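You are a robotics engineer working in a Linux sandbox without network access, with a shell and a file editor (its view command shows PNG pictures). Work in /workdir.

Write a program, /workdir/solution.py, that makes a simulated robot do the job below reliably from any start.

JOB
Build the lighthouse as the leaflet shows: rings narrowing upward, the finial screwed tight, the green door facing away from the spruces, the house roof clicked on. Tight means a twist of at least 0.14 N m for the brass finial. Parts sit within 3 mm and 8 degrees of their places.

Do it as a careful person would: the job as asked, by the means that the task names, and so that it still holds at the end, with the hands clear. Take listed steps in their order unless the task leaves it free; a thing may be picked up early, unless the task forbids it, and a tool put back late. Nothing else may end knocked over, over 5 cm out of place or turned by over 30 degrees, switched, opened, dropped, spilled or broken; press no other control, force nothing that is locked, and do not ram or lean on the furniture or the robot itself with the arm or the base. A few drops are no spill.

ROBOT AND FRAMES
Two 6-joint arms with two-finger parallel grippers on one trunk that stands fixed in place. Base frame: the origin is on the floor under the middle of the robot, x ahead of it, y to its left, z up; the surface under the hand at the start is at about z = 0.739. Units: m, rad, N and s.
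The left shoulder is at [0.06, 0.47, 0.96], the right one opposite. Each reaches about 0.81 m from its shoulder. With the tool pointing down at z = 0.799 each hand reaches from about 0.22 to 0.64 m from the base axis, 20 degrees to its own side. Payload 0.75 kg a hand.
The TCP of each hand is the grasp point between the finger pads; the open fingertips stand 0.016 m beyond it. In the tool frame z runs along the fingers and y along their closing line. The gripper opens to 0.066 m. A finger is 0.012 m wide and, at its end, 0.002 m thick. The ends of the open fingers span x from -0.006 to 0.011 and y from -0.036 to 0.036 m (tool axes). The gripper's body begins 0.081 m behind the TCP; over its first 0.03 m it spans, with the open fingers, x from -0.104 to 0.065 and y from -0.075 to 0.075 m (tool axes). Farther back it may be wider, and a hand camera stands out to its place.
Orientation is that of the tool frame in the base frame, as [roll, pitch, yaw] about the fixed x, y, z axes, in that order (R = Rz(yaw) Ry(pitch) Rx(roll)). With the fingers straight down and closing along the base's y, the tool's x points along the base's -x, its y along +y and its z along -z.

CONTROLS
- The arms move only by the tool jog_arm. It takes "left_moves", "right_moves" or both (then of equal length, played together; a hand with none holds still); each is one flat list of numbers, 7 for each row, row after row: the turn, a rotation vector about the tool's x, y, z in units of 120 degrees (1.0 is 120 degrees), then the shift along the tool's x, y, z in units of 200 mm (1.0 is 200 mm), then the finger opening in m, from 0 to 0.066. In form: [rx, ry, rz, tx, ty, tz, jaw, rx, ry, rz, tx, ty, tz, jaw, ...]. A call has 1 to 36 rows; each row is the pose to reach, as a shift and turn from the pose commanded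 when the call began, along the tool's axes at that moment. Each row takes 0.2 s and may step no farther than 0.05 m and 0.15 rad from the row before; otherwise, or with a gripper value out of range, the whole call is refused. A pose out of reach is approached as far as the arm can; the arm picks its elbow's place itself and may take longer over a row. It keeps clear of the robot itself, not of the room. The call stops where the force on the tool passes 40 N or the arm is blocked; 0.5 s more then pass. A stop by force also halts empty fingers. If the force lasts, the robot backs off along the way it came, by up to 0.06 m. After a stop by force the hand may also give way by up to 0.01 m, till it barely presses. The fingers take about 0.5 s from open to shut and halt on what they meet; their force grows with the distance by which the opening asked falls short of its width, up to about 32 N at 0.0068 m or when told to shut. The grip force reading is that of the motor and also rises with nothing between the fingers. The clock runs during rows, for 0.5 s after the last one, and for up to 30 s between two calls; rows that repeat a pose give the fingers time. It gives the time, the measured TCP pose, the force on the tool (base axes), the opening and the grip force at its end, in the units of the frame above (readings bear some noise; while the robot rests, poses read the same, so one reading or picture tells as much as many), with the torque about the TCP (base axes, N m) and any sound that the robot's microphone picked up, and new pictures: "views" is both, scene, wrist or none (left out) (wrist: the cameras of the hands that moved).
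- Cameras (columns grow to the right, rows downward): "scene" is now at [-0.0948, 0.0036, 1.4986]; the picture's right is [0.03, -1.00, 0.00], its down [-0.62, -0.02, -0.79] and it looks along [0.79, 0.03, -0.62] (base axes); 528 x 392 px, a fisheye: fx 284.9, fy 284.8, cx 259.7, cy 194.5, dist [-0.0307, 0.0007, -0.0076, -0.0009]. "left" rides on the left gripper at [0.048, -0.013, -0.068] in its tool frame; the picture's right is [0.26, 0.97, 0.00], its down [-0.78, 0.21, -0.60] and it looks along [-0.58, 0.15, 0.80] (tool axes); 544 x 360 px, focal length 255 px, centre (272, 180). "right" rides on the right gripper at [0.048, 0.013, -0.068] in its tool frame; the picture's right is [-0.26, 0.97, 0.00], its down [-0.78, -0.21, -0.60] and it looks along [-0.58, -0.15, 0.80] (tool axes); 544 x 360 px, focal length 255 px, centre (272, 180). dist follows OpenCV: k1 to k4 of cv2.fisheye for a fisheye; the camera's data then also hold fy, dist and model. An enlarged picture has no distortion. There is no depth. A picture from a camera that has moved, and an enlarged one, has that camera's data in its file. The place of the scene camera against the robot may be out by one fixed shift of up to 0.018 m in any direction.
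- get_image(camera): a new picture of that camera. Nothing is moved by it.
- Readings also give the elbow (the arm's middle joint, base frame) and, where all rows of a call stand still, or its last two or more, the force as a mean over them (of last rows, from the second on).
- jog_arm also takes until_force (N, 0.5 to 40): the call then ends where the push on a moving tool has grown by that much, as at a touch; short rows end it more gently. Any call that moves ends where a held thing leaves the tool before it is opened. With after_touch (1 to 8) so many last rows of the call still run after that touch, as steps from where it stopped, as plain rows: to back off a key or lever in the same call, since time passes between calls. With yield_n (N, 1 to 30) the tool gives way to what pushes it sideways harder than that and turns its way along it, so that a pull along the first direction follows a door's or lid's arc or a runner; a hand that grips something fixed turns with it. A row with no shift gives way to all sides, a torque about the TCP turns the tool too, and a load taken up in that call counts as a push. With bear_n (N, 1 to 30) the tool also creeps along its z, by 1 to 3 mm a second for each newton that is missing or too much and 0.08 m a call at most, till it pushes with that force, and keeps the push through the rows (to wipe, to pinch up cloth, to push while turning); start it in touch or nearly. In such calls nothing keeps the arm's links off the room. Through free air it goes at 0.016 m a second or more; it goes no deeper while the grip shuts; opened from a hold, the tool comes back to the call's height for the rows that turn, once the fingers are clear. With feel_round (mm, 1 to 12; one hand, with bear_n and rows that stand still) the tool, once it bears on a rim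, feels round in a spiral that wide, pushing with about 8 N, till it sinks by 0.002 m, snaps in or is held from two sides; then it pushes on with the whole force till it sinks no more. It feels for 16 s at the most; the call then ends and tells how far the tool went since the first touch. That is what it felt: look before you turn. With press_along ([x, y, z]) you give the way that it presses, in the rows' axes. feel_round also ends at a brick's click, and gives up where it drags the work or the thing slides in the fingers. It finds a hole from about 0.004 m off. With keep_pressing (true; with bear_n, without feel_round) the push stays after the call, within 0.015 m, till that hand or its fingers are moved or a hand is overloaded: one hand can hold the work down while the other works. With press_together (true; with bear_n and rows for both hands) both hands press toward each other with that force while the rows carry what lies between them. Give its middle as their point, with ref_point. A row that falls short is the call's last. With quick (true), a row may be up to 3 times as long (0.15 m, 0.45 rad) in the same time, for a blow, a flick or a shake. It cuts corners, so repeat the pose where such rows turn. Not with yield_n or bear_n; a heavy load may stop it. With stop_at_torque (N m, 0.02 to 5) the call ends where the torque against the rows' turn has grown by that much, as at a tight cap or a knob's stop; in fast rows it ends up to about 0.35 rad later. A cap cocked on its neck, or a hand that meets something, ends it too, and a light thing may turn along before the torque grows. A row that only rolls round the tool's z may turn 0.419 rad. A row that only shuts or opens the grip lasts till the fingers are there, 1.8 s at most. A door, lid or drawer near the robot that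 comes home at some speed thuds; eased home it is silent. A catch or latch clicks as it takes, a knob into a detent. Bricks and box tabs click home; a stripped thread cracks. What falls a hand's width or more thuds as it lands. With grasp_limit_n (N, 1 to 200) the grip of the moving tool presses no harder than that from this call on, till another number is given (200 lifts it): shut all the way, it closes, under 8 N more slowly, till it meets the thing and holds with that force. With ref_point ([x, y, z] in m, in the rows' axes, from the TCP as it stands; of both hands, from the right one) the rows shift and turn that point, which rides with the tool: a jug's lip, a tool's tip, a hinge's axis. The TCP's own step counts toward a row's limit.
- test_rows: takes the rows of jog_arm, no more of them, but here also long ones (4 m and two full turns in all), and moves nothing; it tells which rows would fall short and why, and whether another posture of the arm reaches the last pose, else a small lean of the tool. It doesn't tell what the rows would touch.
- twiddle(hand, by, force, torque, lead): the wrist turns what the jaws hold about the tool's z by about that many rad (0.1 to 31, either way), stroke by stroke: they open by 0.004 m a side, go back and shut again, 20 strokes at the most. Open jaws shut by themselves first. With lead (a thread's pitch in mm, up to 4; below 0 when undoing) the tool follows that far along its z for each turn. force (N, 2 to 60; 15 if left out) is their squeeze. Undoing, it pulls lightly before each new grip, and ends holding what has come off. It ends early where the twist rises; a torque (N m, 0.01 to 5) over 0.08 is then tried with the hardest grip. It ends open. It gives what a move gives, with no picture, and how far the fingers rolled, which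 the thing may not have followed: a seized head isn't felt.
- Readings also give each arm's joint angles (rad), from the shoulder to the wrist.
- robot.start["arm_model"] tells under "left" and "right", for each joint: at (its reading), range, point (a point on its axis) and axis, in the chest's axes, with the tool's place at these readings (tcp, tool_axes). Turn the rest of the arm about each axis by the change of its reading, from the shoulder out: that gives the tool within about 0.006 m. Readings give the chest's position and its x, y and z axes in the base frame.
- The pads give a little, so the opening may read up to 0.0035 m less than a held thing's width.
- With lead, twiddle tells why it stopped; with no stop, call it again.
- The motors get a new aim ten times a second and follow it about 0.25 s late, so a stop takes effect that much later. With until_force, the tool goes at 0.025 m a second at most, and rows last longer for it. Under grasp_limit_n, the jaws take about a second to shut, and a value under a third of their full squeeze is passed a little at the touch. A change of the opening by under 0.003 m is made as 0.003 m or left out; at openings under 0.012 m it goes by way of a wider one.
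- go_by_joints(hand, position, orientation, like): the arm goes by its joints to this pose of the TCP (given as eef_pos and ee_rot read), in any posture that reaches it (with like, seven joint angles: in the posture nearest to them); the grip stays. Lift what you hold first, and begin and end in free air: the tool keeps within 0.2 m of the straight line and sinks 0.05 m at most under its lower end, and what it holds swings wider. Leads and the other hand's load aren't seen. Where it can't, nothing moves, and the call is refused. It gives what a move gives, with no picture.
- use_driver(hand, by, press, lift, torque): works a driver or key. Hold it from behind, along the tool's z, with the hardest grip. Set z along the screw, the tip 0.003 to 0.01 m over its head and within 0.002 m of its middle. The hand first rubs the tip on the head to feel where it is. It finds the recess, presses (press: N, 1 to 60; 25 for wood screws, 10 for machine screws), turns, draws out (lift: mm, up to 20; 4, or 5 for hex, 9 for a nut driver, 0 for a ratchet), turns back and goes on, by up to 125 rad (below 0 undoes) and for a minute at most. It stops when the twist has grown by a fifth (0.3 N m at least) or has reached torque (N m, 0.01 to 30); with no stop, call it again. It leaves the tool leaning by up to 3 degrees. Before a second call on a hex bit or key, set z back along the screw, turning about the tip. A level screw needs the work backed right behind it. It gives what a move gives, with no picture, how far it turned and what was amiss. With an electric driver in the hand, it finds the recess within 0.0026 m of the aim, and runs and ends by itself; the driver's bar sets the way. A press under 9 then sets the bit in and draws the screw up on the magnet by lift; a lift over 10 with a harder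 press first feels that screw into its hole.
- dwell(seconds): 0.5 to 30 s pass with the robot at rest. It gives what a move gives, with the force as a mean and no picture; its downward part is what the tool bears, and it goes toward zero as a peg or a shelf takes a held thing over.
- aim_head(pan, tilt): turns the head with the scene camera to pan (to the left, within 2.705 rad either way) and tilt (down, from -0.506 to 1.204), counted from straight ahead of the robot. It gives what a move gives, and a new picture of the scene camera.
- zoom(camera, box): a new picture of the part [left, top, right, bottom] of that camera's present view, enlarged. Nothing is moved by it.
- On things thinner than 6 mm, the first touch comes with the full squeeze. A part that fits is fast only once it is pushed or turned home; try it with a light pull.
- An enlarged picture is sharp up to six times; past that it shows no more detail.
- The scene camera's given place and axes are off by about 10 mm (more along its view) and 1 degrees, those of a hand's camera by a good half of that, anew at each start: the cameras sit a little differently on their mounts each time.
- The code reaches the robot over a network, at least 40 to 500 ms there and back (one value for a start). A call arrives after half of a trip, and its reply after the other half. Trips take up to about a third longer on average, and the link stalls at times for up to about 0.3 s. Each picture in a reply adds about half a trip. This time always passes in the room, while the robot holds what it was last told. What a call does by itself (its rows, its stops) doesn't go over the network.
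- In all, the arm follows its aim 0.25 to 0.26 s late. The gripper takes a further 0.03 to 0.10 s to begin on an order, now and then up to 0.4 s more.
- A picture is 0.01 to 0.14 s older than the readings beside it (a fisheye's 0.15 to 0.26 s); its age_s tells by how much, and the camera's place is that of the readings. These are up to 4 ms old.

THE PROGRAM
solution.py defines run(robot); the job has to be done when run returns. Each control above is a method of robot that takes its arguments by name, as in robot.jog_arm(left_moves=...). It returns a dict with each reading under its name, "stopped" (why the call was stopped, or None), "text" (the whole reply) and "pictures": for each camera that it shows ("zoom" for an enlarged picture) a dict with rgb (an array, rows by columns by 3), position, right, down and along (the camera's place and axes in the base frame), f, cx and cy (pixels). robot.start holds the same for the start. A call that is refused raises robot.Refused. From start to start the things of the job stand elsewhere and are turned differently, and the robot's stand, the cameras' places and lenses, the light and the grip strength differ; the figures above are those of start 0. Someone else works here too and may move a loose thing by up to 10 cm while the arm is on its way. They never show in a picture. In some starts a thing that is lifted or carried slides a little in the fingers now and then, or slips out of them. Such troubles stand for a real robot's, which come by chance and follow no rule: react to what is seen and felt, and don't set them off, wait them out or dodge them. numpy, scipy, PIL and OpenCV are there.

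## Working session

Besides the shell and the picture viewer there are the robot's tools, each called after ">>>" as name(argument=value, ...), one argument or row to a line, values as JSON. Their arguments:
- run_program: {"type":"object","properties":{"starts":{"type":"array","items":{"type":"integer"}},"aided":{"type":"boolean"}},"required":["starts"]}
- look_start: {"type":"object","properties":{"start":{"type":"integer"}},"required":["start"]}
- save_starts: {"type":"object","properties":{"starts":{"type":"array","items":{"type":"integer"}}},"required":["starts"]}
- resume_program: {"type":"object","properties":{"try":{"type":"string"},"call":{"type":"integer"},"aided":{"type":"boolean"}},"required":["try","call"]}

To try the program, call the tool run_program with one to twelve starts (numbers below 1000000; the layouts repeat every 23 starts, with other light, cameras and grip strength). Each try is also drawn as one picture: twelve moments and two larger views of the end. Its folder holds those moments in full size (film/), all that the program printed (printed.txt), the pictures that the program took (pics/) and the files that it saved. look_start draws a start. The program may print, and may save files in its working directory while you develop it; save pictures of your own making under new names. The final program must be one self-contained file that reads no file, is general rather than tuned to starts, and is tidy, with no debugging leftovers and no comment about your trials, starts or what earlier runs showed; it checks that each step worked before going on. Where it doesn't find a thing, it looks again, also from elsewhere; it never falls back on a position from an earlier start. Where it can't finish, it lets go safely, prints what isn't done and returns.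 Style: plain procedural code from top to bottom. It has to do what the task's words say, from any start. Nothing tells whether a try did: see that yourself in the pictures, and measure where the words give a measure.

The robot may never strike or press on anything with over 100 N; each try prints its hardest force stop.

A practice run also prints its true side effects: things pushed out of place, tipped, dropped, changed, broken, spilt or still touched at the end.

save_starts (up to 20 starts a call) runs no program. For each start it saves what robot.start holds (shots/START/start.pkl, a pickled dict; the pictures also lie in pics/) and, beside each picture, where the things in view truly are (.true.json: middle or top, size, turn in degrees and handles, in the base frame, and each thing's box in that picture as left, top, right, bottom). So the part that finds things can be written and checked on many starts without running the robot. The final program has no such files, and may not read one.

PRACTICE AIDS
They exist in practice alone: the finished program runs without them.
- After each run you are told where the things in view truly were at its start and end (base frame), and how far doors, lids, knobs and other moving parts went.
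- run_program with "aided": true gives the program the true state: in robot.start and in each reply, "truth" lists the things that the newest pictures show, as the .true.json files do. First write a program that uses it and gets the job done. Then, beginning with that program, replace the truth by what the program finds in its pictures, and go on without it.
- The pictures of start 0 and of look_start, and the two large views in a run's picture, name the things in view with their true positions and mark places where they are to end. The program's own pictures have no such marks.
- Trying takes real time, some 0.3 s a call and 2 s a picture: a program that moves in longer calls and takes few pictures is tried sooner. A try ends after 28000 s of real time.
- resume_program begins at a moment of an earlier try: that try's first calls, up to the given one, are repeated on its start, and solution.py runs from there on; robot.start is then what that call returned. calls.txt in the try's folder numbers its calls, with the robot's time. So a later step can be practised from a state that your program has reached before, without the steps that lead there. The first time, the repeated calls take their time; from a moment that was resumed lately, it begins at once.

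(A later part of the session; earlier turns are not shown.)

View /workdir/runs/014_start7/film.png

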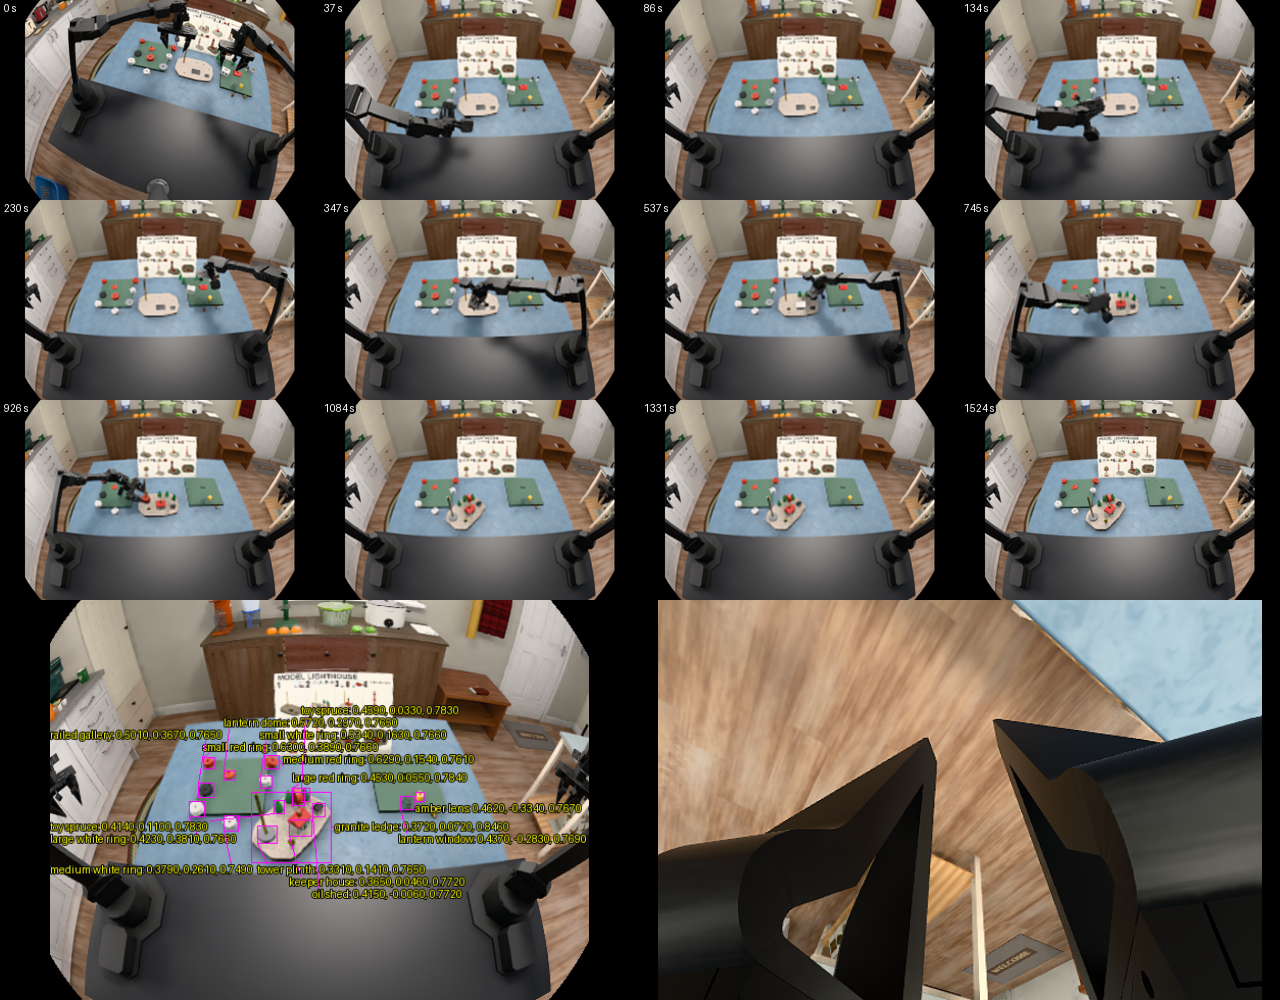

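```bash
cd /workdir && wc -l runs/014_start7/trace.txt && awk '$1<=335' runs/014_start7/trace.txt | cut -c1-190 | head -330
```

```text
554 runs/014_start7/trace.txt
55 PRINT ledge moved 66.9
121 calibrated [0.89, 0.71, 0.75, 0.74, 0.77, 0.65, 0.78, 0.72, 0.73, 0.67, 0.0, 0.69, 0.0, 0.91, 0.74, 0.73, 0.69, 0.73, 0.7, 0.69, 0.69, 0.73, 0.65, 0.63, 0.69, 0.6] 0.9423949496700791 0.7
132 found bell post [ 642.2 -448.   738.6] tilt 0 0.89
132 found spruce [ 652.4 -162.1  738.3] tilt 0 0.87
132 found spruce [ 608.5 -175.7  738.4] tilt 0 0.81
132 found spruce [ 635.3 -277.6  743.7] tilt 0 0.80
132 found shed [ 639.5 -393.8  755.1] tilt 0 0.84
132 found house [ 531.4 -217.4  755.1] tilt 0 0.93
132 found roof [ 564.3 -311.2  755.5] tilt 0 0.91
132 found chimney [ 382.5 -283.3  738. ] tilt 0 0.90
132 found plinth [437.8 172.4 754.2] tilt 0 0.91
132 found large red ring [484.9 271.6 754. ] tilt 0 0.96
132 found large white ring [423.2 378.3 754.7] tilt 0 0.96
132 found medium red ring [628.4 158.3 752.1] tilt 40 0.93
132 found medium white ring [379.1 259.4 737.9] tilt 0 0.94
132 found small red ring [629.2 385.3 754.6] tilt 0 0.94
132 found small white ring [533.7 161.2 754.9] tilt 0 0.96
132 found gallery [501.7 364.5 754.5] tilt 0 0.80
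132 found lens [ 462.2 -335.5  755.3] tilt 0 0.93
132 found window [ 436.8 -284.8  754.5] tilt 0 0.88
132 found dome [572.1 294.3 754.5] tilt 0 0.96
132 found finial [ 409.6 -376.5  748.9] tilt 90 0.85
132 plan bell post 1.1  g0.5r-22>-23G0
132 plan spruce 1.5  g0.1r37>38G0
132 plan spruce 1.2  g0.1r-23>-23G0
132 plan spruce 0.9  g0.1r-15>-15G0
132 plan shed 1.0  g0.1r8>8G0
132 plan house 0.9  g0.1r-8>-8G0
132 ===== spruce 236s
132 plan spruce 1.2  g0.1r-30>-30G0
134 inspect [ 0.6  1.3 -0.3] [-0.  -0.   2.8] 0.81 tilt 0
134 plan spruce 1.2  g0.1r-30>-30G0
140 grip 0.0 () gap 24.8 off [-0.6  0.7  0.2] F [-7.  -3.7  1. ]
141   on 15.0 [ 650.4 -162.3  783.6] lag -4.1 F [ 7.6  4.4 -2.4]
144 inhand [ 1.4 -0.2 -1.5] [-0.1  0.8  0. ] 0.76
144 seat [-0.1  0.3 -0.6] [-0.  -0.1 -0.2] [(155, 0.98)]
146 inhand [-0.  -0.   0.1] [ 0.   0.1 -0. ] 0.75
146 seat [ 0.1 -0.1 -0.6] [ 0.2 -0.3 -0.1] [(113, 0.97)]
146 enter q [0.77, 0.82, 1.23, 0.31, 0.6, -0.55] give 1.47
149   appr [1.  0.7 2.7] aim [0. 0.] rot [ 0.2 -0.4 -0. ] F [1.2 1.4 1.3]
150   on -3.7 [-0.1  0.3 -1.5] lag -0.3 F [1.2 1.  1.7]
151   on -3.6 [ 0.  -0.2 -3.9] lag 0.9 F [ 1.3 -0.1  1.5]
152   on -7.3 [-0.1 -0.3 -9.1] lag 3.0 F [2.  1.6 1.4]
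153   on -7.3 [  0.6   0.5 -11.2] lag 8.1 F [-5.9 -5.9  9.2]
154   on 8.6 [ -0.1  -0.  -11.1] lag -0.4 F [ 9.   8.9 -3.4]
155 inhand [-0.1 -0.   0.2] [ 0.1  0.8 -0.1] 0.78
155 sits True [-0.   0.1  0. ] [-0.7  0.   0.2]
156 grip 0.0368 () gap 37.0 off [3.  0.6 0.2] F [ 4.4  4.3 -2.5]
162 sits True [ 1.1  1.5 -1.5] [ -0.1   0.7 152.5]
162 confirm True [0.79, 0.87]
162 ===== bell post 294s
162 plan bell post 1.1  g0.5r-22>-23G0
164 inspect [-2.1  1.4  0.7] [-0.  0. -0.] 0.93 tilt 0
164 plan bell post 1.1  g0.5r-22>-23G0
170 grip 0.0 () gap 15.1 off [2.6 0.8 2.6] F [-6.4  0.6  0.9]
171   on 15.0 [ 155.4 -435.3   -7.1] lag -2.9 F [ 2.1  1.2 -3.7]
174 inhand [-2.4 -0.1 -3. ] [ 0.3 -1.  -0.1] 0.79
174 seat [ 0.3 -0.1 -0.7] [ 0.1 -0.1  0.1] [(236, 0.86)]
176 inhand [-0.   0.1  0. ] [ 0.   0.1 -0. ] 0.86
176 seat [ 0.5 -0.1 -0.8] [ 0.1 -0.1  0. ] [(146, 0.9)]
176 enter q [1.02, 0.82, 1.21, 0.05, 0.74, -0.13] give 1.34
179   appr [ 0.1 -1.7  0.1] aim [0. 0.] rot [-0.3 -0.1 -0.1] F [ 0.1 -0.9  1.9]
180   on -3.3 [-0.  -1.4 -0.3] lag 0.6 F [-2.8 -3.3  4.2]
181   on 0.0 [-0.3 -0.7 -3.2] lag -2.3 F [ 0.3 -0.4  1. ]
182   on -6.7 [-0.9 -0.4 -9. ] lag -1.5 F [-0.3 -2.4  2. ]
183   on -6.7 [ -0.6   0.2 -10.5] lag 3.7 F [-1.4 -2.3  6.1]
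184   on -6.7 [  0.3   0.8 -10.9] lag 10.0 F [-4.7 -9.2 13.6]
185   on 13.1 [ -0.2   0.6 -10.2] lag -2.4 F [ 5.4  6.7 -4.5]
186 inhand [ 0.5  0.2 -0.7] [-0.3  2.5  0.1] 0.81
186 sits True [-0.7 -0.1  1.5] [-2.1  1.3  0.3]
187 grip 0.0269 () gap 27.0 off [3.1 0.8 2.3] F [ 1.8  3.1 -2.6]
193 sits True [ 0.5  0.9 -0.9] [ -0.4   0.4 -27.2]
193 confirm True [0.87, 0.88]
193 ===== spruce 358s
193 plan spruce 1.2  g0.1r-23>-23G0
195 inspect [-0.9  1.7 -0.2] [-0.  0.  4.] 0.82 tilt 0
195 plan spruce 1.1  g0.1r-22>-23G0
201 grip 0.0 () gap 24.8 off [-0.9 -0.8 -1. ] F [-6.  -2.8  0.7]
202   on 15.0 [ 237.9 -222.9   -5.3] lag -3.0 F [-1.6 -1.7 -2. ]
205 inhand [ 0.9 -0.3  0.7] [ 0.2  1.3 -0.1] 0.80
205 seat [ 0.2 -0.2 -0.5] [-0.  -0.1  0.1] [(124, 0.85)]
207 inhand [-0.  -0.   0.1] [-0. -0.  0.] 0.83
207 seat [ 0.1  0.3 -0.6] [-0.3 -0.1 -0.1] [(228, 0.66)]
207 enter q [0.76, 0.75, 1.32, 0.06, 0.66, -0.12] give 1.31
210   appr [1.  0.4 2.6] aim [0. 0.] rot [ 0.2 -0.2 -0.4] F [1.3 1.4 1.1]
211   on -3.3 [-0.6  0.3 -0.6] lag 0.1 F [0.9 2.1 1.7]
212   on -3.3 [ 0.4 -0.1 -3.4] lag 0.7 F [2.3 1.2 1.6]
213   on -6.5 [ 0.3  0.  -8.5] lag 2.1 F [2.  1.7 1.6]
214   on -6.5 [  0.5  -0.2 -11.6] lag 5.5 F [-3.8 -2.2  6.5]
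215   on -6.5 [  2.2   1.7 -11.7] lag 11.9 F [-4.9 -4.1 12.1]
216   on 11.8 [ 1.1  1.  -9.7] lag 2.0 F [ 4.3  5.8 -3. ]
217 inhand [-0.3  0.1 -0.2] [ 0.3  5.1 -0.1] 0.78
217 sits True [1.2 1.3 1.9] [-3.2  2.7 -0. ]
218 grip 0.0368 () gap 37.0 off [-0.7 -0.3 -2.5] F [ 1.9  2.2 -2.3]
224 sits False [ 1.4  1.2 -1.9] [ -0.5   0.  -47. ]
224 confirm False [0.78, 0.87]
224 PRINT unconfirmed spruce
236 found spruce [485.3 -57.6 747.9] tilt 0 0.80
236 sits True [ 1.   0.1 -0.6] [-0.   0.  89.5]
236 ===== house 429s
236 plan house 0.9  g0.1r-8>-8G0
238 inspect [-0.8  0.3  0.9] [-0.   0.  -0.1] 0.83 tilt 0
238 plan house 0.9  g0.1r-8>-8G0
244 grip 0.0 () gap 36.5 off [-0.6  0.6  0.1] F [2.4 1.2 2.7]
245   on 15.0 [  46.9 -160.7    2.7] lag -3.3 F [-1.2 -0.9 -2.3]
249 inhand [ 0.5 -0.2  0.5] [ 0.8 -0.3  0.1] 0.76
249 seat [ 0.3 -0.6 -0.3] [ 0.   0.2 -0.2] [(113, 0.83)]
251 inhand [ 0.1  0.  -0.1] [ 0.1  0.1 -0.1] 0.76
251 seat [ 0.3 -0.2  0.2] [-0.   0.2 -0. ] [(168, 0.86)]
251 enter q [0.89, 0.87, 1.04, 0.1, 1.15, -0.78] give 1.14
254   appr [-1.  -1.5 -1.1] aim [0. 0.] rot [-0.1  0.2 -0.1] F [0.5 0.9 1.6]
255   on -2.8 [-1.  -1.4 -1.6] lag -1.3 F [-4.1 -4.   1.1]
256   on -2.8 [-1.  -1.3 -1.7] lag 1.5 F [-2.5 -0.4  2.3]
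257   on -2.8 [-0.6 -0.9 -2.2] lag 3.8 F [-4.6 -2.6  4.6]
258   on 0.0 [ 0.  -0.3 -4.3] lag 1.7 F [0.6 1.2 2. ]
259   on -5.7 [ 0.3  0.1 -5.4] lag 6.2 F [-0.7 -2.9  5.7]
260   on -5.7 [ 0.9  1.  -5.8] lag 11.5 F [-3.7 -5.3 11.7]
261   on 9.3 [ 0.4  0.8 -4.1] lag 4.0 F [-0.8 -1.3 -2.4]
262 inhand [-0.1  0.   0. ] [ 0.  -0.2  0.1] 0.80
262 sits True [0.4 1.  0.5] [ 0.3 -0.1  0. ]
263 grip 0.0485 () gap 48.6 off [-1.9 -0.8 -4.5] F [-1.2 -2.  -1.8]
269 sits True [-0.4 -0.1 -0.3] [-0.1 -0.2 -0. ]
269 confirm True [0.76, 0.81]
269 ===== spruce 503s
269 plan spruce 0.9  g0.1r-15>-15G0
271 inspect [-0.4  0.9  0.2] [ -0.    0.  -11.3] 0.78 tilt 0
271 plan spruce 0.9  g0.1r-15>-15G0
277 grip 0.0 () gap 24.8 off [-2.6  0.2 -1.8] F [-6.1 -2.3  1. ]
278   on 15.0 [ 234.6 -260.9    1.2] lag -2.2 F [ 0.1  0.7 -2.6]
281 inhand [ 2.8 -0.2  1.6] [ 0.1  1.1 -0. ] 0.78
281 seat [-0.8  0.7 -0.1] [-0.3 -0.5  0.1] [(126, 0.77)]
283 inhand [ 0.   0.  -0.1] [ 0.1 -0.1 -0. ] 0.79
283 seat [ 0.4  0.3 -0.5] [-0.1 -0.1  0.2] [(118, 0.74)]
283 enter q [0.75, 0.67, 1.44, 0.04, 0.77, -0.13] give 1.08
286   appr [-0.6  0.2  1.7] aim [0. 0.] rot [-0.   0.1  0. ] F [-0.2 -0.5  1.8]
287   on -2.7 [-0.8  0.3  0.7] lag 0.9 F [1.8 0.6 1.1]
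288   on -2.7 [-0.8  0.4 -1.8] lag 1.1 F [ 0.4 -0.1  2.9]
289   on -2.7 [-0.3  0.6 -2.2] lag 3.4 F [ 1.2 -0.3  4.1]
290   on 0.0 [-0.2 -0.2 -5.7] lag -0.1 F [1.1 1.4 1. ]
291   on -5.4 [ -0.1  -0.2 -10.1] lag 1.0 F [0.5 0.4 2. ]
292   on -5.4 [  0.3   0.3 -11.6] lag 4.9 F [-1.3 -0.6  6.5]
293   on -5.4 [  1.3   1.2 -11.8] lag 10.2 F [-3.6 -4.9 13.3]
294   on 10.4 [  0.4   0.5 -11.4] lag 0.2 F [ 4.2  2.5 -3.9]
295 inhand [-0.1  0.  -0.3] [-0.1  2.4  0. ] 0.75
295 sits True [0.4 0.6 0.2] [-1.6  1.4 -0.1]
296 grip 0.0368 () gap 37.0 off [ 0.2  0.9 -0.3] F [ 2.2  1.6 -2.4]
302 sits True [ 0.8  0.8 -1.2] [ -0.4  -0.3 -46.6]
302 confirm True [0.8, 0.78]
302 ===== shed 572s
302 plan shed 1.0  g0.1r8>8G0
304 inspect [-2.2  1.  -0.1] [ 0.  -0.  -0.2] 0.89 tilt 0
304 plan shed 1.0  g0.1r8>8G0
310 grip 0.0 () gap 27.0 off [ 2.   2.1 -0.4] F [-5.1 -0.3  2.1]
311   on 15.0 [ 180.3 -301.9    1.8] lag 1.8 F [ 6.7  1.1 -1.1]
314 inhand [-2.1 -0.1  0.4] [ 0.3 -1.1  0.1] 0.79
314 seat [-0.5 -0.  -2.1] [ 0.1 -0.7 -0. ] [(156, 0.75)]
316 inhand [ 0.2  0.1 -0.1] [-0.4  0.5 -0.2] 0.81
316 seat [-0.2  0.3 -0.9] [-1.  -0.3  0.4] [(131, 0.74)]
316 enter q [0.8, 0.79, 1.21, 0.1, 1.25, 0.7] give 0.89
319   appr [1.1 1.1 3.4] aim [0. 0.] rot [ 0.1 -0.3  0.1] F [1.3 1.8 1.1]
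320   on -2.3 [-0.1  1.3  1.2] lag 1.0 F [ 0.6 -0.1  0.9]
321   on -2.3 [ 0.   1.3 -0.2] lag 1.8 F [1.4 1.  1. ]
322   on -2.3 [-0.1  1.4 -1.5] lag 2.8 F [1.5 0.9 3.2]
323   on 0.0 [ 0.2  0.1 -4.2] lag 0.1 F [-1.7 -1.4  0.8]
324   on -4.5 [ 0.3  0.4 -4.6] lag 4.2 F [-0.5 -0.9  8.3]
325   on 4.7 [-0.1 -0.1 -1.9] lag 2.2 F [ 1.  -0.1 -1.9]
326 inhand [-0.2 -0.1  0.2] [ 0.3 -0.4  0.3] 0.80
326 sits True [ 0.  -0.1  2.6] [-0.2 -0.4 -0.1]
327 grip 0.039 () gap 39.2 off [ 0.4 -0.2 -2.2] F [ 1.6  1.1 -2.1]
333 sits True [-0.8  0.7 -0.1] [-0.2  0.1  0.3]
333 confirm True [0.85, 0.87]
333 ===== roof 633s
333 plan roof 1.4  g0.5r-8>-8G0
335 inspect [-1.1  0.4  0.7] [-0.  -0.  -0.1] 0.89 tilt 0
335 plan roof 1.3  g0.1r-8>-8G0
```

```bash
cd /workdir && awk '$1>335' runs/014_start7/trace.txt | cut -c1-170 | head -260
```

```text
341 grip 0.0 () gap 53.5 off [-0.   0.4  0.2] F [-3.8 -1.3  1. ]
342   on 15.0 [ 167.6 -220.5    6.3] lag 1.1 F [ 2.3  1.3 -2.2]
345 inhand [-1.2 -0.1  0.2] [ 0.3 -0.7 -0. ] 0.85
345 seat [-0.1  0.9 -0.4] [-0.3 -0.   0.2] [(215, 0.79), (168, 0.72)]
347 inhand [0. 0. 0.] [-0.1  0.1 -0.1] 0.86
347 seat [-0.2  0.8 -0.8] [-0.4 -0.5  0.2] [(118, 0.8), (108, 0.83)]
347 enter q [0.96, 0.84, 1.0, -0.1, 1.22, 0.92] give 1.14
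350   appr [-0.2  0.4  1.1] aim [0. 0.] rot [-0.1  0.1  0.1] F [-0.5 -0.4  0.8]
351   on -2.8 [-0.1  0.6 -0.1] lag 0.3 F [1.  1.7 1. ]
352   on -2.9 [ 0.3  0.7 -1.1] lag 2.1 F [0.7 1.6 8.9]
353   on 0.0 [-0.8 -1.9 -5.1] lag -1.9 F [1.7 2.5 1.2]
354   on -5.7 [-0.  -0.8 -5.8] lag 3.0 F [0.8 0.5 4.2]
355    ~ jog_arm heard: snap
355   on -5.7 [ 0.9 -0.2 -7.1] lag 7.4 F [ 0.   0.9 10.4]
356   on 8.7 [ 0.1 -0.  -4.6] lag 1.2 F [-1.5 -1.9 -2.6]
357 inhand [0. 0. 0.] [-0.2  0.4 -0. ] 0.89
358 grip 0.0655 () gap 65.6 off [-0.2  0.1 -1.3] F [-0.7 -1.2 -1.9]
364 sits True [ 0.2  0.8 -1.1] [ -1.2   0.4 179.8]
364 confirm True [0.92, 0.89]
364 ===== chimney 694s
364 plan chimney 0.5  g0.0r-7>-8G0
366 inspect [-1.   0.8  0.1] [0.  0.  0.4] 0.93 tilt 0
366 plan chimney 0.5  g0.0r-7>-8G0
372 grip 0.0 () gap 10.3 off [-0.3 -1.  -0.1] F [0.7 0.2 3.8]
373   on 15.0 [ -20.8 -263.1  -31.3] lag 0.9 F [ 0.  -0.8 -2.7]
376 inhand [-0.1 -0.2  2.2] [-1.   1.  -0.1] 0.90
376 seat [-0.4  0.4 -0.3] [ 0.2 -0.2 -0.1] [(190, 0.87), (128, 0.75)]
378 inhand [-0.2 -0.1  0.5] [0.1 0.3 0. ] 0.87
378 seat [-0.4  0.5  0.3] [-0.2 -0.1  0. ] [(146, 0.87), (103, 0.75)]
378 enter q [0.9, 0.79, 1.02, 0.09, 1.21, -0.76] give 1.16
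381   appr [0.3 0.9 3.3] aim [0. 0.] rot [ 0.2  0.1 -0. ] F [-0.4  0.9  1.9]
382   on -2.9 [0.5 0.8 0.1] lag 0.5 F [1.8 1.8 1.6]
383   on -2.9 [-0.4 -0.1 -3.1] lag 0.2 F [1.6 2.4 2.1]
384   on -5.8 [ 0.1  0.1 -8.3] lag 0.8 F [0.5 1.1 1.2]
385   on -5.8 [ -0.3  -0.3 -16.2] lag -1.3 F [0.5 0.5 1.5]
386   on -5.8 [  0.7   0.8 -16.3] lag 4.3 F [-0.6  0.3  5.3]
387   on -5.8 [  1.6   1.8 -16.3] lag 10.1 F [-0.8 -2.4  9.5]
388   on 6.5 [  1.    1.1 -16.2] lag 3.7 F [-0.9  0.1  0.7]
389 inhand [-1.1 -0.9  1.3] [ 2.5 -1.2  1.1] 0.86
389 sits False [2.  2.7 0.1] [ 1.8 -2.6 -1.3]
390   on 35.0 [-0.6 -0.5 11.2] lag -3.9 F [-0.5 -0.8 -1.6]
391 inhand [ 1.3  1.  -1.4] [-2.7  1.6 -0.8] 0.90
391 seat [-0.2 -0.8  0.2] [0.  0.1 0.2] [(148, 0.88), (109, 0.74)]
393 inhand [ 0.1  0.  -0.1] [-0.1  0.1 -0.3] 0.92
393 seat [-0.1 -0.9 -0.1] [0.  0.1 0.2] [(145, 0.87), (106, 0.75)]
393 enter q [0.9, 0.77, 1.06, 0.1, 1.18, -0.77] give 1.15
396   appr [1.3 0.6 4.6] aim [0. 0.] rot [ 0.2 -0.2 -0.1] F [1.  1.8 1. ]
397   on -2.9 [-0.2  0.2  0.2] lag 0.6 F [1.3 0.9 1.8]
398   on -2.9 [-0.6 -0.1 -2.7] lag 0.5 F [1.1 2.7 1.5]
399   on -2.9 [-0.9  0.1 -5.1] lag 1.0 F [1.9 1.  0.9]
400   on -5.8 [-0.4  0.5 -9.8] lag 2.2 F [1.2 1.7 1.9]
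401   on -5.8 [ -0.2   0.5 -15.8] lag 1.9 F [1.7 1.8 1.3]
402   on -5.8 [  0.6   1.4 -15.6] lag 7.9 F [-1.6 -1.3  7.5]
403   on -5.8 [  1.8   2.6 -15.9] lag 13.3 F [ 0.5 -1.3 13.5]
404   on 12.2 [  0.2   1.4 -15.2] lag 1.8 F [-0.3 -1.4 -2.2]
405 inhand [-0.6 -0.9  0.6] [2.3 0.5 1.9] 0.87
405 sits True [1.1 2.2 1.6] [-0.1 -2.1 -2.2]
406 grip 0.0223 () gap 22.1 off [-1.5 -0.5 -3.1] F [-1.1 -1.4 -1.8]
412 sits True [0.5 0.1 1.9] [-0.9  0.3  0.1]
412 confirm True [0.91, 0.87]
412 ===== plinth 787s
412 plan plinth 2.6  g0.4l45>45G0
414 inspect [-0.2  0.3  0.7] [ 0.  -0.   0.5] 0.82 tilt 0
414 plan plinth 2.6  g0.3l45>45G0
417 inspect [-2.1 -1.8 -0.7] [-0.5  0.5  0.1] 0.90 tilt 1
417 plan plinth 2.5  g0.3l46>45G0
423 grip 0.0 () gap 53.5 off [-0.3 -0.4 -0.5] F [ 0.8 -0.1  0.2]
424   on 15.0 [ 37.2 194.9 -61. ] lag -4.1 F [ 4.5 -1.7 -2.9]
427 inhand [ 0.9  0.1 -0.9] [ 0.9 -0.6  0.9] 0.82
427 seat [-0.3 -0.5 -0.2] [-0.3  0.1 -0.2] [(0, 0.0), (95, 0.7)]
429 inhand [0.2 0.  0.2] [ 0.2 -1.5  0.1] 0.83
429 seat [-0.  -0.4 -0.7] [-0.3  0.3  0.2] [(5, 0.0), (136, 0.67)]
429 enter q [-0.53, 0.51, 1.28, -0.82, 1.18, -1.65] give 1.17
432   appr [-0.4 -0.1  2.4] aim [0. 0.] rot [ 0.1  0.  -0. ] F [ 2.4 -1.2  1.4]
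433   on -2.9 [ 0.1  0.8 -0.2] lag 0.2 F [ 1.9 -0.5  1.6]
434   on -2.9 [ 0.4  0.6 -2.8] lag 0.5 F [ 0.8 -0.7  2. ]
435   on -2.9 [ 0.6  0.4 -5.3] lag 0.9 F [ 0.1 -1.5  1.7]
436   on -2.9 [ 0.   0.5 -6.8] lag 2.3 F [ 1.  -1.   1.1]
437   on -2.9 [  0.1   0.3 -10.3] lag 1.7 F [ 0.8 -2.6  3.3]
438 grip 0.0 (8,) gap 54.0 off [ 0.6  0.2 -0.6] F [-0.1 -2.3  2.1]
439   on -168.8 [   0.2   -0.7 -177.5] lag 3.3 F [-5.1  4.3  3.3]
440 grip 0.066 () gap 65.9 off [ 2.4 -0.3 -2.5] F [-1.5  0.6  0.1]
446 sits True [-0.6 -1.6  0.6] [  0.7   0.5 -14.2]
446 confirm True [0.83, 0.87]
446 ===== large red ring 902s
446 plan large red ring 1.8  g0.2l45>45G0
448 inspect [-0.1  0.7  0.4] [ 0.2 -0.3 -0.5] 0.96 tilt 0
448 plan large red ring 1.8  g0.5l45>45G0
451 inspect [-1.4 -1.9  0.1] [0.  0.  0.5] 0.91 tilt 0
451 plan large red ring 1.8  g0.5l45>45G0
458 grip 0.0 () gap 47.5 off [-0.1  1.5 -0.6] F [ 0.8 -1.   1. ]
459   on 15.0 [  21.5  179.7 -172.8] lag -2.3 F [ 3.1 -2.6 -2.1]
463 inhand [1.5 0.4 2.5] [0.2 0.5 0.2] 0.86
463 seat [ 0.3 -0.7  0.9] [-0.  -0.  -0.2] [(6, 0.0), (44, 0.67), (103, 0.67)]
465 inhand [ 0. -0. -0.] [-0.1 -0.1 -0.1] 0.88
465 seat [ 0.2  0.5 -0.5] [-0.2  0.2  0.1] [(0, 0.0), (32, 0.31), (151, 0.69)]
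465 enter q [-0.53, 0.51, 1.28, -0.8, 1.18, -1.65] give 1.17
468   appr [-1.  -0.6  2.2] aim [0. 0.] rot [ 0.   0.4 -0.2] F [ 0.4 -0.4  0.9]
469   on -2.9 [ 0.8 -0.4 -1.5] lag -1.1 F [ 1.6 -0.6  1.3]
470   on -2.9 [-0.7 -0.7 -3.9] lag -0.6 F [ 1.8 -1.7  1.5]
471   on -2.9 [-0.6 -0.8 -4.2] lag 2.0 F [ 1.  -1.1  2.6]
472   on -2.9 [ 0.  -1.1 -7.5] lag 1.5 F [ 0.5 -1.2  1. ]
473   on -2.9 [ -0.4  -1.1 -11.6] lag 0.3 F [ 0.  -0.5  1.3]
474 grip 0.0 (8,) gap 47.8 off [0.3 0.2 1.1] F [ 0.9 -1.1  1.7]
475   on -157.6 [  -0.1   -2.4 -165.9] lag 3.7 F [-7.6  6.3  3.1]
476 grip 0.0601 () gap 59.9 off [ 4.  -0.5 -1.3] F [-1.5  0.8  0.1]
482 sits False [-1.  -2.5 -2.1] [ -0.2   0.3 -12.6]
482 confirm False [0.92, 0.97]
482 PRINT unconfirmed large red ring
494 found plinth None
494 found large red ring [460.2  71.1 760.5] tilt 0 0.93
494 sits False [  8.1   0.3 -10.6] [-0.   0.  88.5]
494 plan large red ring 1.7  g0.1l45>45G0
496 inspect [-9.  -2.9  8.2] [-0.   0.   4.2] 0.95 tilt 0
496 plan large red ring 1.4  g0.0l-53>-53G0
498 inspect [0.8 1.2 1.4] [-0.   0.  -4.2] 0.93 tilt 0
498 plan large red ring 1.4  g0.0l-53>-53G0
504 grip 0.0 () gap 47.8 off [-2.2  0.4 -0.7] F [-4.1  4.2  5.3]
505   on 15.0 [  -7.1  -12.  -165.3] lag -6.3 F [ 6.9 -6.7 -6.2]
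508 inhand [2.2 0.1 1.1] [ 0.3 -4.2 -0.3] 0.91
508 seat [ 1.9  0.6 -0.1] [ 0.1 -0.2  0.1] [(8, 0.16), (8, 0.17)]
510 inhand [-0.3  0.   0.1] [-0.  -0.6  0. ] 0.92
510 seat [ 0.1 -0.5  1.4] [-0.1  0.  -0. ] [(105, 0.03), (104, 0.03)]
510 enter q [-0.64, 0.3, 1.64, -0.81, 0.62, 1.15] give 1.24
513   appr [-0.4  0.2  2.8] aim [0. 0.] rot [ 0.3  0.2 -0.1] F [-0.2 -0.7  1.9]
514   on -3.1 [-0.1  0.3 -1.4] lag -0.8 F [ 1.1 -1.3  0.4]
515   on -3.1 [ 0.6  0.1 -4.3] lag -0.6 F [ 0.9 -0.8  1.2]
516   on -3.1 [ 0.4  0.4 -7.4] lag -0.6 F [0.4 0.  1.6]
517   on -3.1 [  0.4   1.7 -10.8] lag -1.0 F [ 1.2 -0.3  1.3]
518 grip 0.0 (8,) gap 48.3 off [ 2.   1.4 -0.3] F [ 0.2 -0.3  1.2]
519   on -149.7 [   3.8    0.2 -156.7] lag 2.9 F [-2.4  1.6  1.8]
520 grip 0.060300000000000006 () gap 60.5 off [-2.6  3.8 -1.2] F [-0.2 -0.   0.1]
521 plan large red ring 1.3  g0.0l-53>-53G0
523 inspect [ 62.5 514.3 171.5] [ 0. -0. -0.] 0.00 tilt 0
523 PRINT large red ring: it is not where it was
537 PRINT ledge moved 510.7
549 PRINT ledge moved 10.0
560 found spruce [421.3 109.9 738.6] tilt 0 0.77
560 found spruce [457.   81.  738.3] tilt 0 0.79
560 found spruce [467.4  31.8 738.6] tilt 0 0.72
560 found shed [428.4  -7.8 739.4] tilt 5 0.80
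560 found roof [392.4  47.6 746.7] tilt 0 0.57
560 found chimney [412.9  47.8 740.3] tilt 12 0.85
560 found plinth [343.  143.2 739.3] tilt 0 0.68
560 found large red ring [464.4  63.7 764.7] tilt 94 0.80
560 sits False [-390.2    6.7  -16.6] [ 91.3 -58.   86.2]
560 plan large red ring inf 
560 PRINT large red ring: no grasp leads to its place
572 plan large red ring inf 
572 PRINT large red ring: no grasp leads to its place
584 ledge moved 0.9
584 plan large red ring inf 
584 PRINT large red ring: no grasp leads to its place
596 plan large red ring inf 
596 PRINT large red ring: no grasp leads to its place
608 plan large red ring inf 
608 PRINT large red ring: no grasp leads to its place
620 PRINT NOT DONE large red ring
620 ===== large white ring 1303s
620 plan large white ring inf 
620 PRINT large white ring: no grasp leads to its place
632 ledge moved 0.8
632 plan large white ring inf 
632 PRINT large white ring: no grasp leads to its place
644 plan large white ring inf 
644 PRINT large white ring: no grasp leads to its place
656 plan large white ring inf 
656 PRINT large white ring: no grasp leads to its place
668 ledge moved 0.9
668 plan large white ring inf 
668 PRINT large white ring: no grasp leads to its place
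680 ledge moved 0.7
680 plan large white ring inf 
680 PRINT large white ring: no grasp leads to its place
692 plan large white ring inf 
692 PRINT large white ring: no grasp leads to its place
704 ledge moved 0.8
704 plan large white ring inf 
704 PRINT large white ring: no grasp leads to its place
716 ledge moved 1.1
716 PRINT NOT DONE large white ring
716 ===== medium red ring 1406s
716 plan medium red ring inf 
716 PRINT medium red ring: no grasp leads to its place
728 ledge moved 1.6
728 plan medium red ring inf 
728 PRINT medium red ring: no grasp leads to its place
740 ledge moved 1.6
740 plan medium red ring inf 
740 PRINT medium red ring: no grasp leads to its place
752 plan medium red ring inf 
752 PRINT medium red ring: no grasp leads to its place
764 plan medium red ring inf 
764 PRINT medium red ring: no grasp leads to its place
776 plan medium red ring inf 
776 PRINT medium red ring: no grasp leads to its place
788 plan medium red ring inf 
788 PRINT medium red ring: no grasp leads to its place
800 ledge moved 1.5
800 plan medium red ring inf 
800 PRINT medium red ring: no grasp leads to its place
812 ledge moved 1.4
812 PRINT NOT DONE medium red ring
812 ===== medium white ring 1506s
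812 plan medium white ring inf 
812 PRINT medium white ring: no grasp leads to its place
824 ledge moved 0.8
824 plan medium white ring inf 
824 PRINT medium white ring: no grasp leads to its place
836 ledge moved 0.8
836 plan medium white ring inf 
836 PRINT medium white ring: no grasp leads to its place
848 plan medium white ring inf 
848 PRINT medium white ring: no grasp leads to its place
860 plan medium white ring inf 
860 PRINT medium white ring: no grasp leads to its place
872 ledge moved 0.9
872 plan medium white ring inf 
872 PRINT medium white ring: no grasp leads to its place
884 ledge moved 0.8
884 plan medium white ring inf 
884 PRINT medium white ring: no grasp leads to its place
896 plan medium white ring inf 
896 PRINT medium white ring: no grasp leads to its place
908 ledge moved 0.7
908 PRINT NOT DONE medium white ring
908 ===== small red ring 1603s
908 plan small red ring inf 
908 PRINT small red ring: no grasp leads to its place
920 ledge moved 1.0
920 plan small red ring inf 
920 PRINT small red ring: no grasp leads to its place
932 ledge moved 0.8
932 plan small red ring inf 
932 PRINT small red ring: no grasp leads to its place
944 ledge moved 0.7
944 plan small red ring inf 
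944 PRINT small red ring: no grasp leads to its place
956 plan small red ring inf 
956 PRINT small red ring: no grasp leads to its place
968 ledge moved 2.2
968 plan small red ring inf 
968 PRINT small red ring: no grasp leads to its place
980 ledge moved 2.7
980 plan small red ring inf 
980 PRINT small red ring: no grasp leads to its place
992 ledge moved 0.8
992 plan small red ring inf 
992 PRINT small red ring: no grasp leads to its place
1004 ledge moved 0.8
1004 PRINT NOT DONE small red ring
1004 ===== small white ring 1697s
1004 plan small white ring inf 
1004 PRINT small white ring: no grasp leads to its place
1016 plan small white ring inf 
1016 PRINT small white ring: no grasp leads to its place
1028 plan small white ring inf 
1028 PRINT small white ring: no grasp leads to its place
1040 plan small white ring inf 
1040 PRINT small white ring: no grasp leads to its place
```

```bash
cd /workdir && grep -v -E '^\d*[0-9]+ +(on|appr) ' runs/014_start0/trace.txt | grep -v -E '  on |  appr|inhand|seat |enter q' | cut -c1-150 | head -230
```

```text
74 calibrated [0.91, 0.8, 0.77, 0.82, 0.78, 0.78, 0.81, 0.73, 0.71, 0.75, 0.0, 0.81, 0.0, 0.91, 0.74, 0.73, 0.75, 0.76, 0.73, 0.69, 0.76, 0.77, 0.8, 0
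85 found bell post [ 508.2 -472.2  738.7] tilt 0 0.94
85 found spruce [ 602.2 -370.6  743.9] tilt 0 0.84
85 found spruce [ 613.  -257.6  743.9] tilt 0 0.85
85 found spruce [ 607.7 -314.2  743.9] tilt 0 0.85
85 found shed [ 471.6 -391.2  755.3] tilt 0 0.77
85 found house [ 489.4 -253.1  755.2] tilt 0 0.84
85 found roof [ 533.  -340.3  755.6] tilt 0 0.91
85 found chimney [ 364.9 -358.1  738.4] tilt 0 0.93
85 found plinth [439.6 138.6 752.8] tilt 32 0.80
85 found large red ring [565.2 251.4 755.5] tilt 0 0.96
85 found large white ring [446.2 391.1 749.8] tilt 27 0.85
85 found medium red ring [651.  138.7 755.2] tilt 0 0.96
85 found medium white ring [452.5 228.9 755.9] tilt 0 0.96
85 found small red ring [687.8 298.  755.5] tilt 0 0.94
85 found small white ring [526.1 169.9 755.5] tilt 0 0.95
85 found gallery [572.9 331.1 755.9] tilt 0 0.82
85 found lens [ 373.6 -295.6  738.8] tilt 0 0.93
85 found window [ 331.9 -411.5  737.9] tilt 0 0.91
85 found dome [684.3 224.6 755.1] tilt 0 0.97
85 found finial [ 387.1 -240.2  748.9] tilt 90 0.84
85 plan bell post 0.8  g0.1r-8>-8G0
85 plan spruce 1.3  g0.1r-30>-30G0
85 plan spruce 1.1  g0.1r-23>-22G0
85 plan spruce 0.8  g0.1r-15>-15G0
85 plan shed 0.8  g0.1r0>0G0
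85 plan house 0.8  g0.0r0>0G0
85 ===== spruce 177s
85 plan spruce 1.1  g0.1r-23>-22G0
87 inspect [-0.5  1.2 -0.4] [ 0.   0.  -2.5] 0.79 tilt 0
87 plan spruce 1.1  g0.1r-23>-22G0
93 grip 0.0 () gap 25.1 off [-0.9  0.1  0.9] F [-3.3 -0.3  1.1]
109 sits True [0.9 0.7 1. ] [-1.2  0.8  0. ]
110 grip 0.0371 () gap 37.0 off [-1.2 -0.3 -1.1] F [ 2.8  2.6 -1.8]
116 sits False [ 1.3  1.5 -2.2] [  0.2   0.2 104.4]
116 confirm False [0.83, 0.84]
116 PRINT unconfirmed spruce
128 found spruce [530.3 -32.  748.1] tilt 0 0.82
128 sits True [ 1.9  0.7 -0.6] [-0.  -0.  58.5]
128 ===== spruce 261s
128 plan spruce 1.0  g0.1r-23>-23G0
130 inspect [-1.  -0.2 -0.3] [-0.  0.  3.] 0.79 tilt 0
130 plan spruce 1.0  g0.1r-22>-23G0
136 grip 0.0 () gap 24.8 off [-1.   0.1  0.4] F [-5.5 -2.1  1.1]
152 sits True [1.  0.7 0.9] [-2.3  1.9  0.2]
153 grip 0.0368 () gap 37.0 off [1.4 0.5 0.2] F [ 4.2  3.2 -2.8]
159 sits False [ 1.3  1.  -2. ] [  0.    0.2 104.4]
159 confirm False [0.83, 0.86]
159 PRINT unconfirmed spruce
171 found spruce [553.5 -70.5 749.3] tilt 0 0.85
171 sits True [0.5 0.4 0.6] [ 0.  -0.  52.5]
171 ===== spruce 336s
171 plan spruce 0.8  g0.1r-15>-15G0
173 inspect [-1.3  0.1 -0.3] [-0.   0.  -7.5] 0.79 tilt 0
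173 plan spruce 0.8  g0.1r-15>-15G0
179 grip 0.0 () gap 25.1 off [-0.5  0.6 -0.5] F [-3.4 -1.3  1.2]
195 sits True [-0.2  0.1  2.7] [-1.6  2.1  0.1]
196 grip 0.0368 () gap 37.0 off [ 0.6  0.2 -0.5] F [ 0.7  0.3 -2. ]
202 sits False [ 0.9  1.  -2.6] [ 0.2  0.1 86.3]
202 confirm False [0.78, 0.83]
202 PRINT unconfirmed spruce
214 found spruce [ 549.1 -119.7  748.9] tilt 0 0.84
214 sits True [0.6 0.7 0.2] [ 0.  -0.  44.9]
214 ===== house 413s
214 plan house 0.8  g0.0r0>0G0
216 inspect [-1.4  0.2  0.9] [-0.  -0.  -0.5] 0.93 tilt 0
216 plan house 0.8  g0.0r-0>0G0
222 grip 0.0 () gap 36.6 off [ 0.4 -1.6  0.4] F [-3.5 -1.9  1.3]
244 sits True [-0.   1.1 -0.3] [-1.1 -0.3  0.1]
245 grip 0.048600000000000004 () gap 48.5 off [ 1.  -0.1  0.6] F [ 0.  -0.3 -2. ]
251 sits True [-0.2  1.  -1. ] [ 0.  -0.4 -0.1]
251 confirm True [0.79, 0.82]
251 ===== bell post 486s
251 plan bell post 0.8  g0.1r-8>-8G0
253 inspect [-1.4 -0.   0.2] [-0.   0.  -2.1] 0.88 tilt 0
253 plan bell post 0.8  g0.1r-7>-8G0
259 grip 0.0 () gap 14.5 off [0.1 0.4 0.8] F [-3.3 -0.3  1. ]
276 sits True [-0.  -0.2  1.6] [-1.8  0.8  0. ]
277 grip 0.026500000000000003 () gap 26.7 off [-0.1  0.7 -0.2] F [ 1.6  1.9 -1.6]
283 confirm False [0.03, 0.04]
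283 PRINT unconfirmed bell post
295 found bell post [497.7  93.5 745.3] tilt 85 0.93
295 sits False [ 70.6 123.  -30.8] [ 92.9 -27.3 -88. ]
295 plan bell post 6.6  g0.5l11>2R g0.5l40>-45G0
297 inspect [-1.  -0.1  1.3] [-1.7 -0.5  0.2] 0.91 tilt 85
297 plan bell post 6.4  g0.5l13>2R g0.5l40>-45G0
303 grip 0.0 () gap 13.9 off [0.5 0.9 0.4] F [-2.6  3.5  3.1]
314 grip 0.0259 () gap 25.7 off [ 1.1 -0.1  0.8] F [-0.4  0.2  1.9]
315 plan bell post 1.8  g0.5l40>-45G0
317 inspect [-0.4  0.5  1.2] [-3.8 -0.   0.1] 0.94 tilt 85
317 plan bell post 1.8  g0.5l40>-45G0
323 grip 0.0 () gap 15.5 off [-0.2 -1.2  0.8] F [0.5 0.1 0.9]
339 sits False [ 1.  -0.5  1. ] [ 0.1  6.3 -0.2]
372 sits True [2.  0.7 1.8] [ 1.4 -0.2  0.1]
373 grip 0.0259 () gap 26.1 off [0.2 1.3 0.7] F [ 2.4 -4.3 -3.6]
378 ledge moved 2.8
379 confirm False [0.07, 0.17]
379 PRINT unconfirmed bell post
391 found bell post [405.  -30.1 766.6] tilt 85 0.82
391 sits False [ 16.5 -22.2  -9.5] [ 73.8  42.1 -17.2]
391 plan bell post 6.4  g0.5r-9>-2R g0.5r47>-38G0
393 inspect [-0.3 -0.6  0. ] [-0.1  0.2  0.1] 0.83 tilt 85
393 plan bell post 6.4  g0.5r-9>-2R g0.5r47>-38G0
399 grip 0.0 () gap 13.5 off [-0.5 -0.3 -0.4] F [-2.5 -3.1  2.2]
409 grip 0.025500000000000002 () gap 25.7 off [1.3 2.8 3.2] F [-3.3 -0.5  1.9]
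410 plan bell post 1.7  g0.5r47>-38G0
412 inspect [-2.9  1.8 -0. ] [ 2.4  4.1 -0.8] 0.88 tilt 85
412 plan bell post 2.0  g0.5r47>-38G0
418 grip 0.0 () gap 15.8 off [-0.1 -1.1  0.5] F [-3.5  0.3  1.9]
436 sits True [-1.   0.6  0.8] [-1.4  0.8  0. ]
437 grip 0.0275 () gap 27.4 off [ 1.4 -0.8  0.2] F [ 1.7  3.  -2.6]
443 sits True [-0.2 -0.4 -0.7] [ 0.6  1.1 50.6]
443 confirm True [0.88, 0.73]
443 ===== shed 993s
443 plan shed 0.8  g0.1r0>0G0
445 inspect [-1.5  0.4  0.3] [ 0. -0.  0.] 0.83 tilt 0
445 plan shed 0.8  g0.1r0>0G0
451 grip 0.0 () gap 27.1 off [0.2 0.  0.3] F [ 0.2 -0.2  1.2]
473 sits False [-0.2 -0.2 -5.9] [-6.1  7.4 -0.2]
487 sits False [ 0.   1.3 -3.1] [-5.5  7.4 -0.6]
501 sits False [-0.5  0.6 -4.8] [-5.9  6.5 -0.7]
514 sits False [-0.3  0.5 -1.9] [-5.8  6.9  0.1]
515 PRINT shed: it does not go in
524 grip 0.039099999999999996 () gap 39.3 off [-1.3  0.2 -0.6] F [-1.7 -3.8  1.9]
528 plan shed 0.7  g0.1r-8>-8G0
530 inspect [ 1.2  1.1 -0.6] [   0.     0.  -179.8] 0.85 tilt 0
530 plan shed 1.4  g1.0r0>0G0
532 inspect [-0.3 -0.  -0.5] [-0.  -0.  -0.6] 0.89 tilt 0
532 plan shed 1.4  g1.0r0>0G0
538 grip 0.0 () gap 24.1 off [0.5 0.  0.9] F [-1.5 -3.   1. ]
556 sits True [-0.5  0.2 -0.2] [ 0.7 -0.3 -0.3]
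557 grip 0.0358 () gap 36.0 off [ 0.4 -0.2 -1.2] F [ 1.6  1.  -1.9]
563 sits False [-0.1 -1.1 -3.2] [ 1.  -1.2  0.7]
563 confirm False [0.82, 0.84]
563 PRINT unconfirmed shed
575 found shed [ 492.8 -143.9  754.9] tilt 0 0.83
575 sits True [ 0.3 -0.  -0.4] [ 0.  -0.  -0.2]
575 ===== roof 1240s
575 plan roof 1.3  g0.5r-8>-8G0
577 inspect [-1.2 -0.1  0.6] [-0.  -0.  -0.1] 0.90 tilt 0
577 plan roof 1.2  g0.1r-8>-8G0
583 grip 0.0 () gap 53.5 off [0.  0.2 1. ] F [1.5 0.8 3.4]
598    ~ jog_arm heard: snap
601 grip 0.0655 () gap 65.7 off [-1.5  0.9 -0.1] F [ 0.9  0.7 -2.5]
607 sits True [-0.1 -0.8 -0.7] [   0.9    1.2 -179.7]
607 confirm True [0.9, 0.87]
607 ===== chimney 1306s
607 plan chimney 0.5  g0.0r-0>-0G0
609 inspect [-0.9 -0.1  0.2] [ 0.  -0.   0.3] 0.92 tilt 0
609 plan chimney 0.5  g0.0r-0>-0G0
615 grip 0.0 () gap 10.2 off [-1.   0.2  0.1] F [0.9 0.2 1.4]
631 sits False [-0.3  1.4  4.7] [ 1.2 -0.6 -1.1]
647 sits False [0.3 1.2 7.1] [-1.  -0.5 -1.9]
662 sits False [0.7 2.3 5.4] [ 1.  -0.8 -1.5]
675 sits False [ 1.3  1.1 21.4] [ 0.1 -0.3  0.2]
676 PRINT chimney: it does not go in
684 grip 0.0222 () gap 22.1 off [1.3 0.5 1. ] F [1.9 0.3 1.6]
688 plan chimney 0.5  g0.0r-8>-8G0
690 inspect [-2.  -0.8 -0.2] [ 0.  -0.  -0.4] 0.93 tilt 0
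690 plan chimney 0.5  g0.0r-0>-0G0
696 grip 0.0 () gap 10.2 off [ 1.5 -0.1  2.5] F [-4.  -0.8  1.9]
720 sits False [0.2 2.3 6.6] [ 1.  -0.9 -1.1]
739 sits False [-0.1 -0.6 11. ] [ 0.1 -1.2 -0.4]
754 sits False [0.6 1.7 8.4] [-0.1 -1.  -0.8]
768 sits False [2.3 2.5 7.9] [ 1.3 -1.  -1.6]
769 PRINT chimney: it does not go in
777 grip 0.0222 () gap 22.1 off [ 2.9 -0.8  4.8] F [-5.2 -1.1  1. ]
781 plan chimney 0.5  g0.0r-8>-7G0
783 inspect [-3.4 -0.  -0.2] [ 0.  -0.   0.9] 0.92 tilt 0
783 plan chimney 0.5  g0.0r-0>nanG0
789 grip 0.0 () gap 10.2 off [-0.5  0.8 -0.4] F [0.9 0.1 4.8]
813 sits False [-0.8  1.4  3.9] [ 1.7  0.  -1.3]
828 sits False [-1.1 -0.3  4.5] [-0.  -1.  -2.1]
841 sits False [-1.5 -0.7 16.2] [-0.  -0.2  0.2]
854 sits False [-0.3  0.6 15.5] [ 0.2 -0.3 -0.2]
855 PRINT chimney: it does not go in
863 grip 0.0222 () gap 22.1 off [0.9 0.4 3. ] F [-2.9 -0.6  1. ]
867 plan chimney 0.5  g0.0r-8>-7G0
869 inspect [-1.7 -0.5 -0.2] [ 0.  -0.  -0.3] 0.93 tilt 0
869 plan chimney 0.5  g0.0r-0>nanG0
875 grip 0.0 () gap 10.2 off [-2.9 -0.7 -3.2] F [-5.8 -1.2  0.9]
892 sits True [-0.8 -0.4  2. ] [-0.3 -1.  -2. ]
893 grip 0.0222 () gap 22.1 off [-0.1  0.9  1. ] F [-0.1  0.1 -2.4]
899 sits True [0.5 0.1 2. ] [-0.  -0.1 -0.2]
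899 confirm True [0.8, 0.9]
899 ===== plinth 1861s
899 plan plinth 2.0  g0.1l16>45G10
901 inspect [-0.4 -1.9 -0. ] [-0.5  1.7 -2.5] 0.90 tilt 32
901 plan plinth 2.1  g0.1l18>45G10
907 grip 0.0 () gap 53.1 off [1.8 0.4 0.8] F [ 2.5 -0.7  6.4]
921 grip 0.0 (8,) gap 53.8 off [-1.8  1.1  1.6] F [ 0.3 -1.8  0.1]
923 grip 0.0648 () gap 65.0 off [ 1.6 -1.7 -0.8] F [-3.1  2.2  1.8]
929 sits False [-0.2  1.4  2.9] [  0.7  -1.2 151.9]
929 confirm False [0.85, 0.93]
929 PRINT unconfirmed plinth
941 found plinth [459.2  24.3 760.6] tilt 0 0.90
941 sits True [0.7 1.1 0.5] [ 0.  -0.  49.4]
941 ===== large red ring 1942s
941 plan large red ring 1.8  g0.5l45>45G0
943 inspect [-1.5 -1.4  1.2] [ 0.6 -0.1  1.1] 0.17 tilt 1
943 PRINT large red ring: it is not where it was
958 found large red ring [565.2 251.4 755.5] tilt 0 0.96
958 sits False [106.7 228.3 -15.9] [ 0.  -0.  55.9]
958 plan large red ring 1.8  g0.5l45>45G0
960 inspect [-1.7 -1.2  1.1] [ 0.6 -0.1  1.8] 0.17 tilt 1
960 PRINT large red ring: it is not where it was
975 found large red ring [565.2 251.4 755.5] tilt 0 0.96
975 sits False [106.7 228.3 -15.9] [ 0.  -0.  56.1]
975 plan large red ring 1.8  g0.5l45>45G0
977 inspect [-1.7 -1.1  1.5] [ 0.6 -0.1  0.6] 0.16 tilt 1
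977 PRINT large red ring: it is not where it was
992 found large red ring [565.2 251.4 755.5] tilt 0 0.96
992 sits False [106.7 228.3 -15.9] [ 0.  -0.  56.1]
992 plan large red ring 1.8  g0.5l45>45G0
994 inspect [-1.7 -1.5  1.2] [ 0.6 -0.1  0.9] 0.17 tilt 1
994 PRINT large red ring: it is not where it was
1009 found large red ring [565.3 251.4 755.5] tilt 0 0.96
1009 sits False [106.7 228.3 -15.9] [ 0. -0. 56.]
1009 plan large red ring 1.8  g0.5l45>45G0
1011 inspect [-1.6 -1.4  1.5] [ 0.6 -0.1  2.1] 0.17 tilt 1
1011 PRINT large red ring: it is not where it was
1026 found large red ring [565.2 251.4 755.5] tilt 0 0.96
1026 sits False [106.7 228.3 -15.9] [ 0.  -0.  56.4]
1026 plan large red ring 1.8  g0.5l45>45G0
1028 inspect [-2.1 -1.4  1.5] [ 0.5 -0.1  0.8] 0.17 tilt 1
1028 PRINT large red ring: it is not where it was
1043 found large red ring [565.2 251.4 755.5] tilt 0 0.96
1043 sits False [106.7 228.3 -15.9] [ 0.  -0.  56.1]
1043 plan large red ring 1.8  g0.5l45>45G0
1045 inspect [-2.1 -1.3  1.2] [ 0.7 -0.1  0.6] 0.16 tilt 1grep: warning: stray \ before d
```

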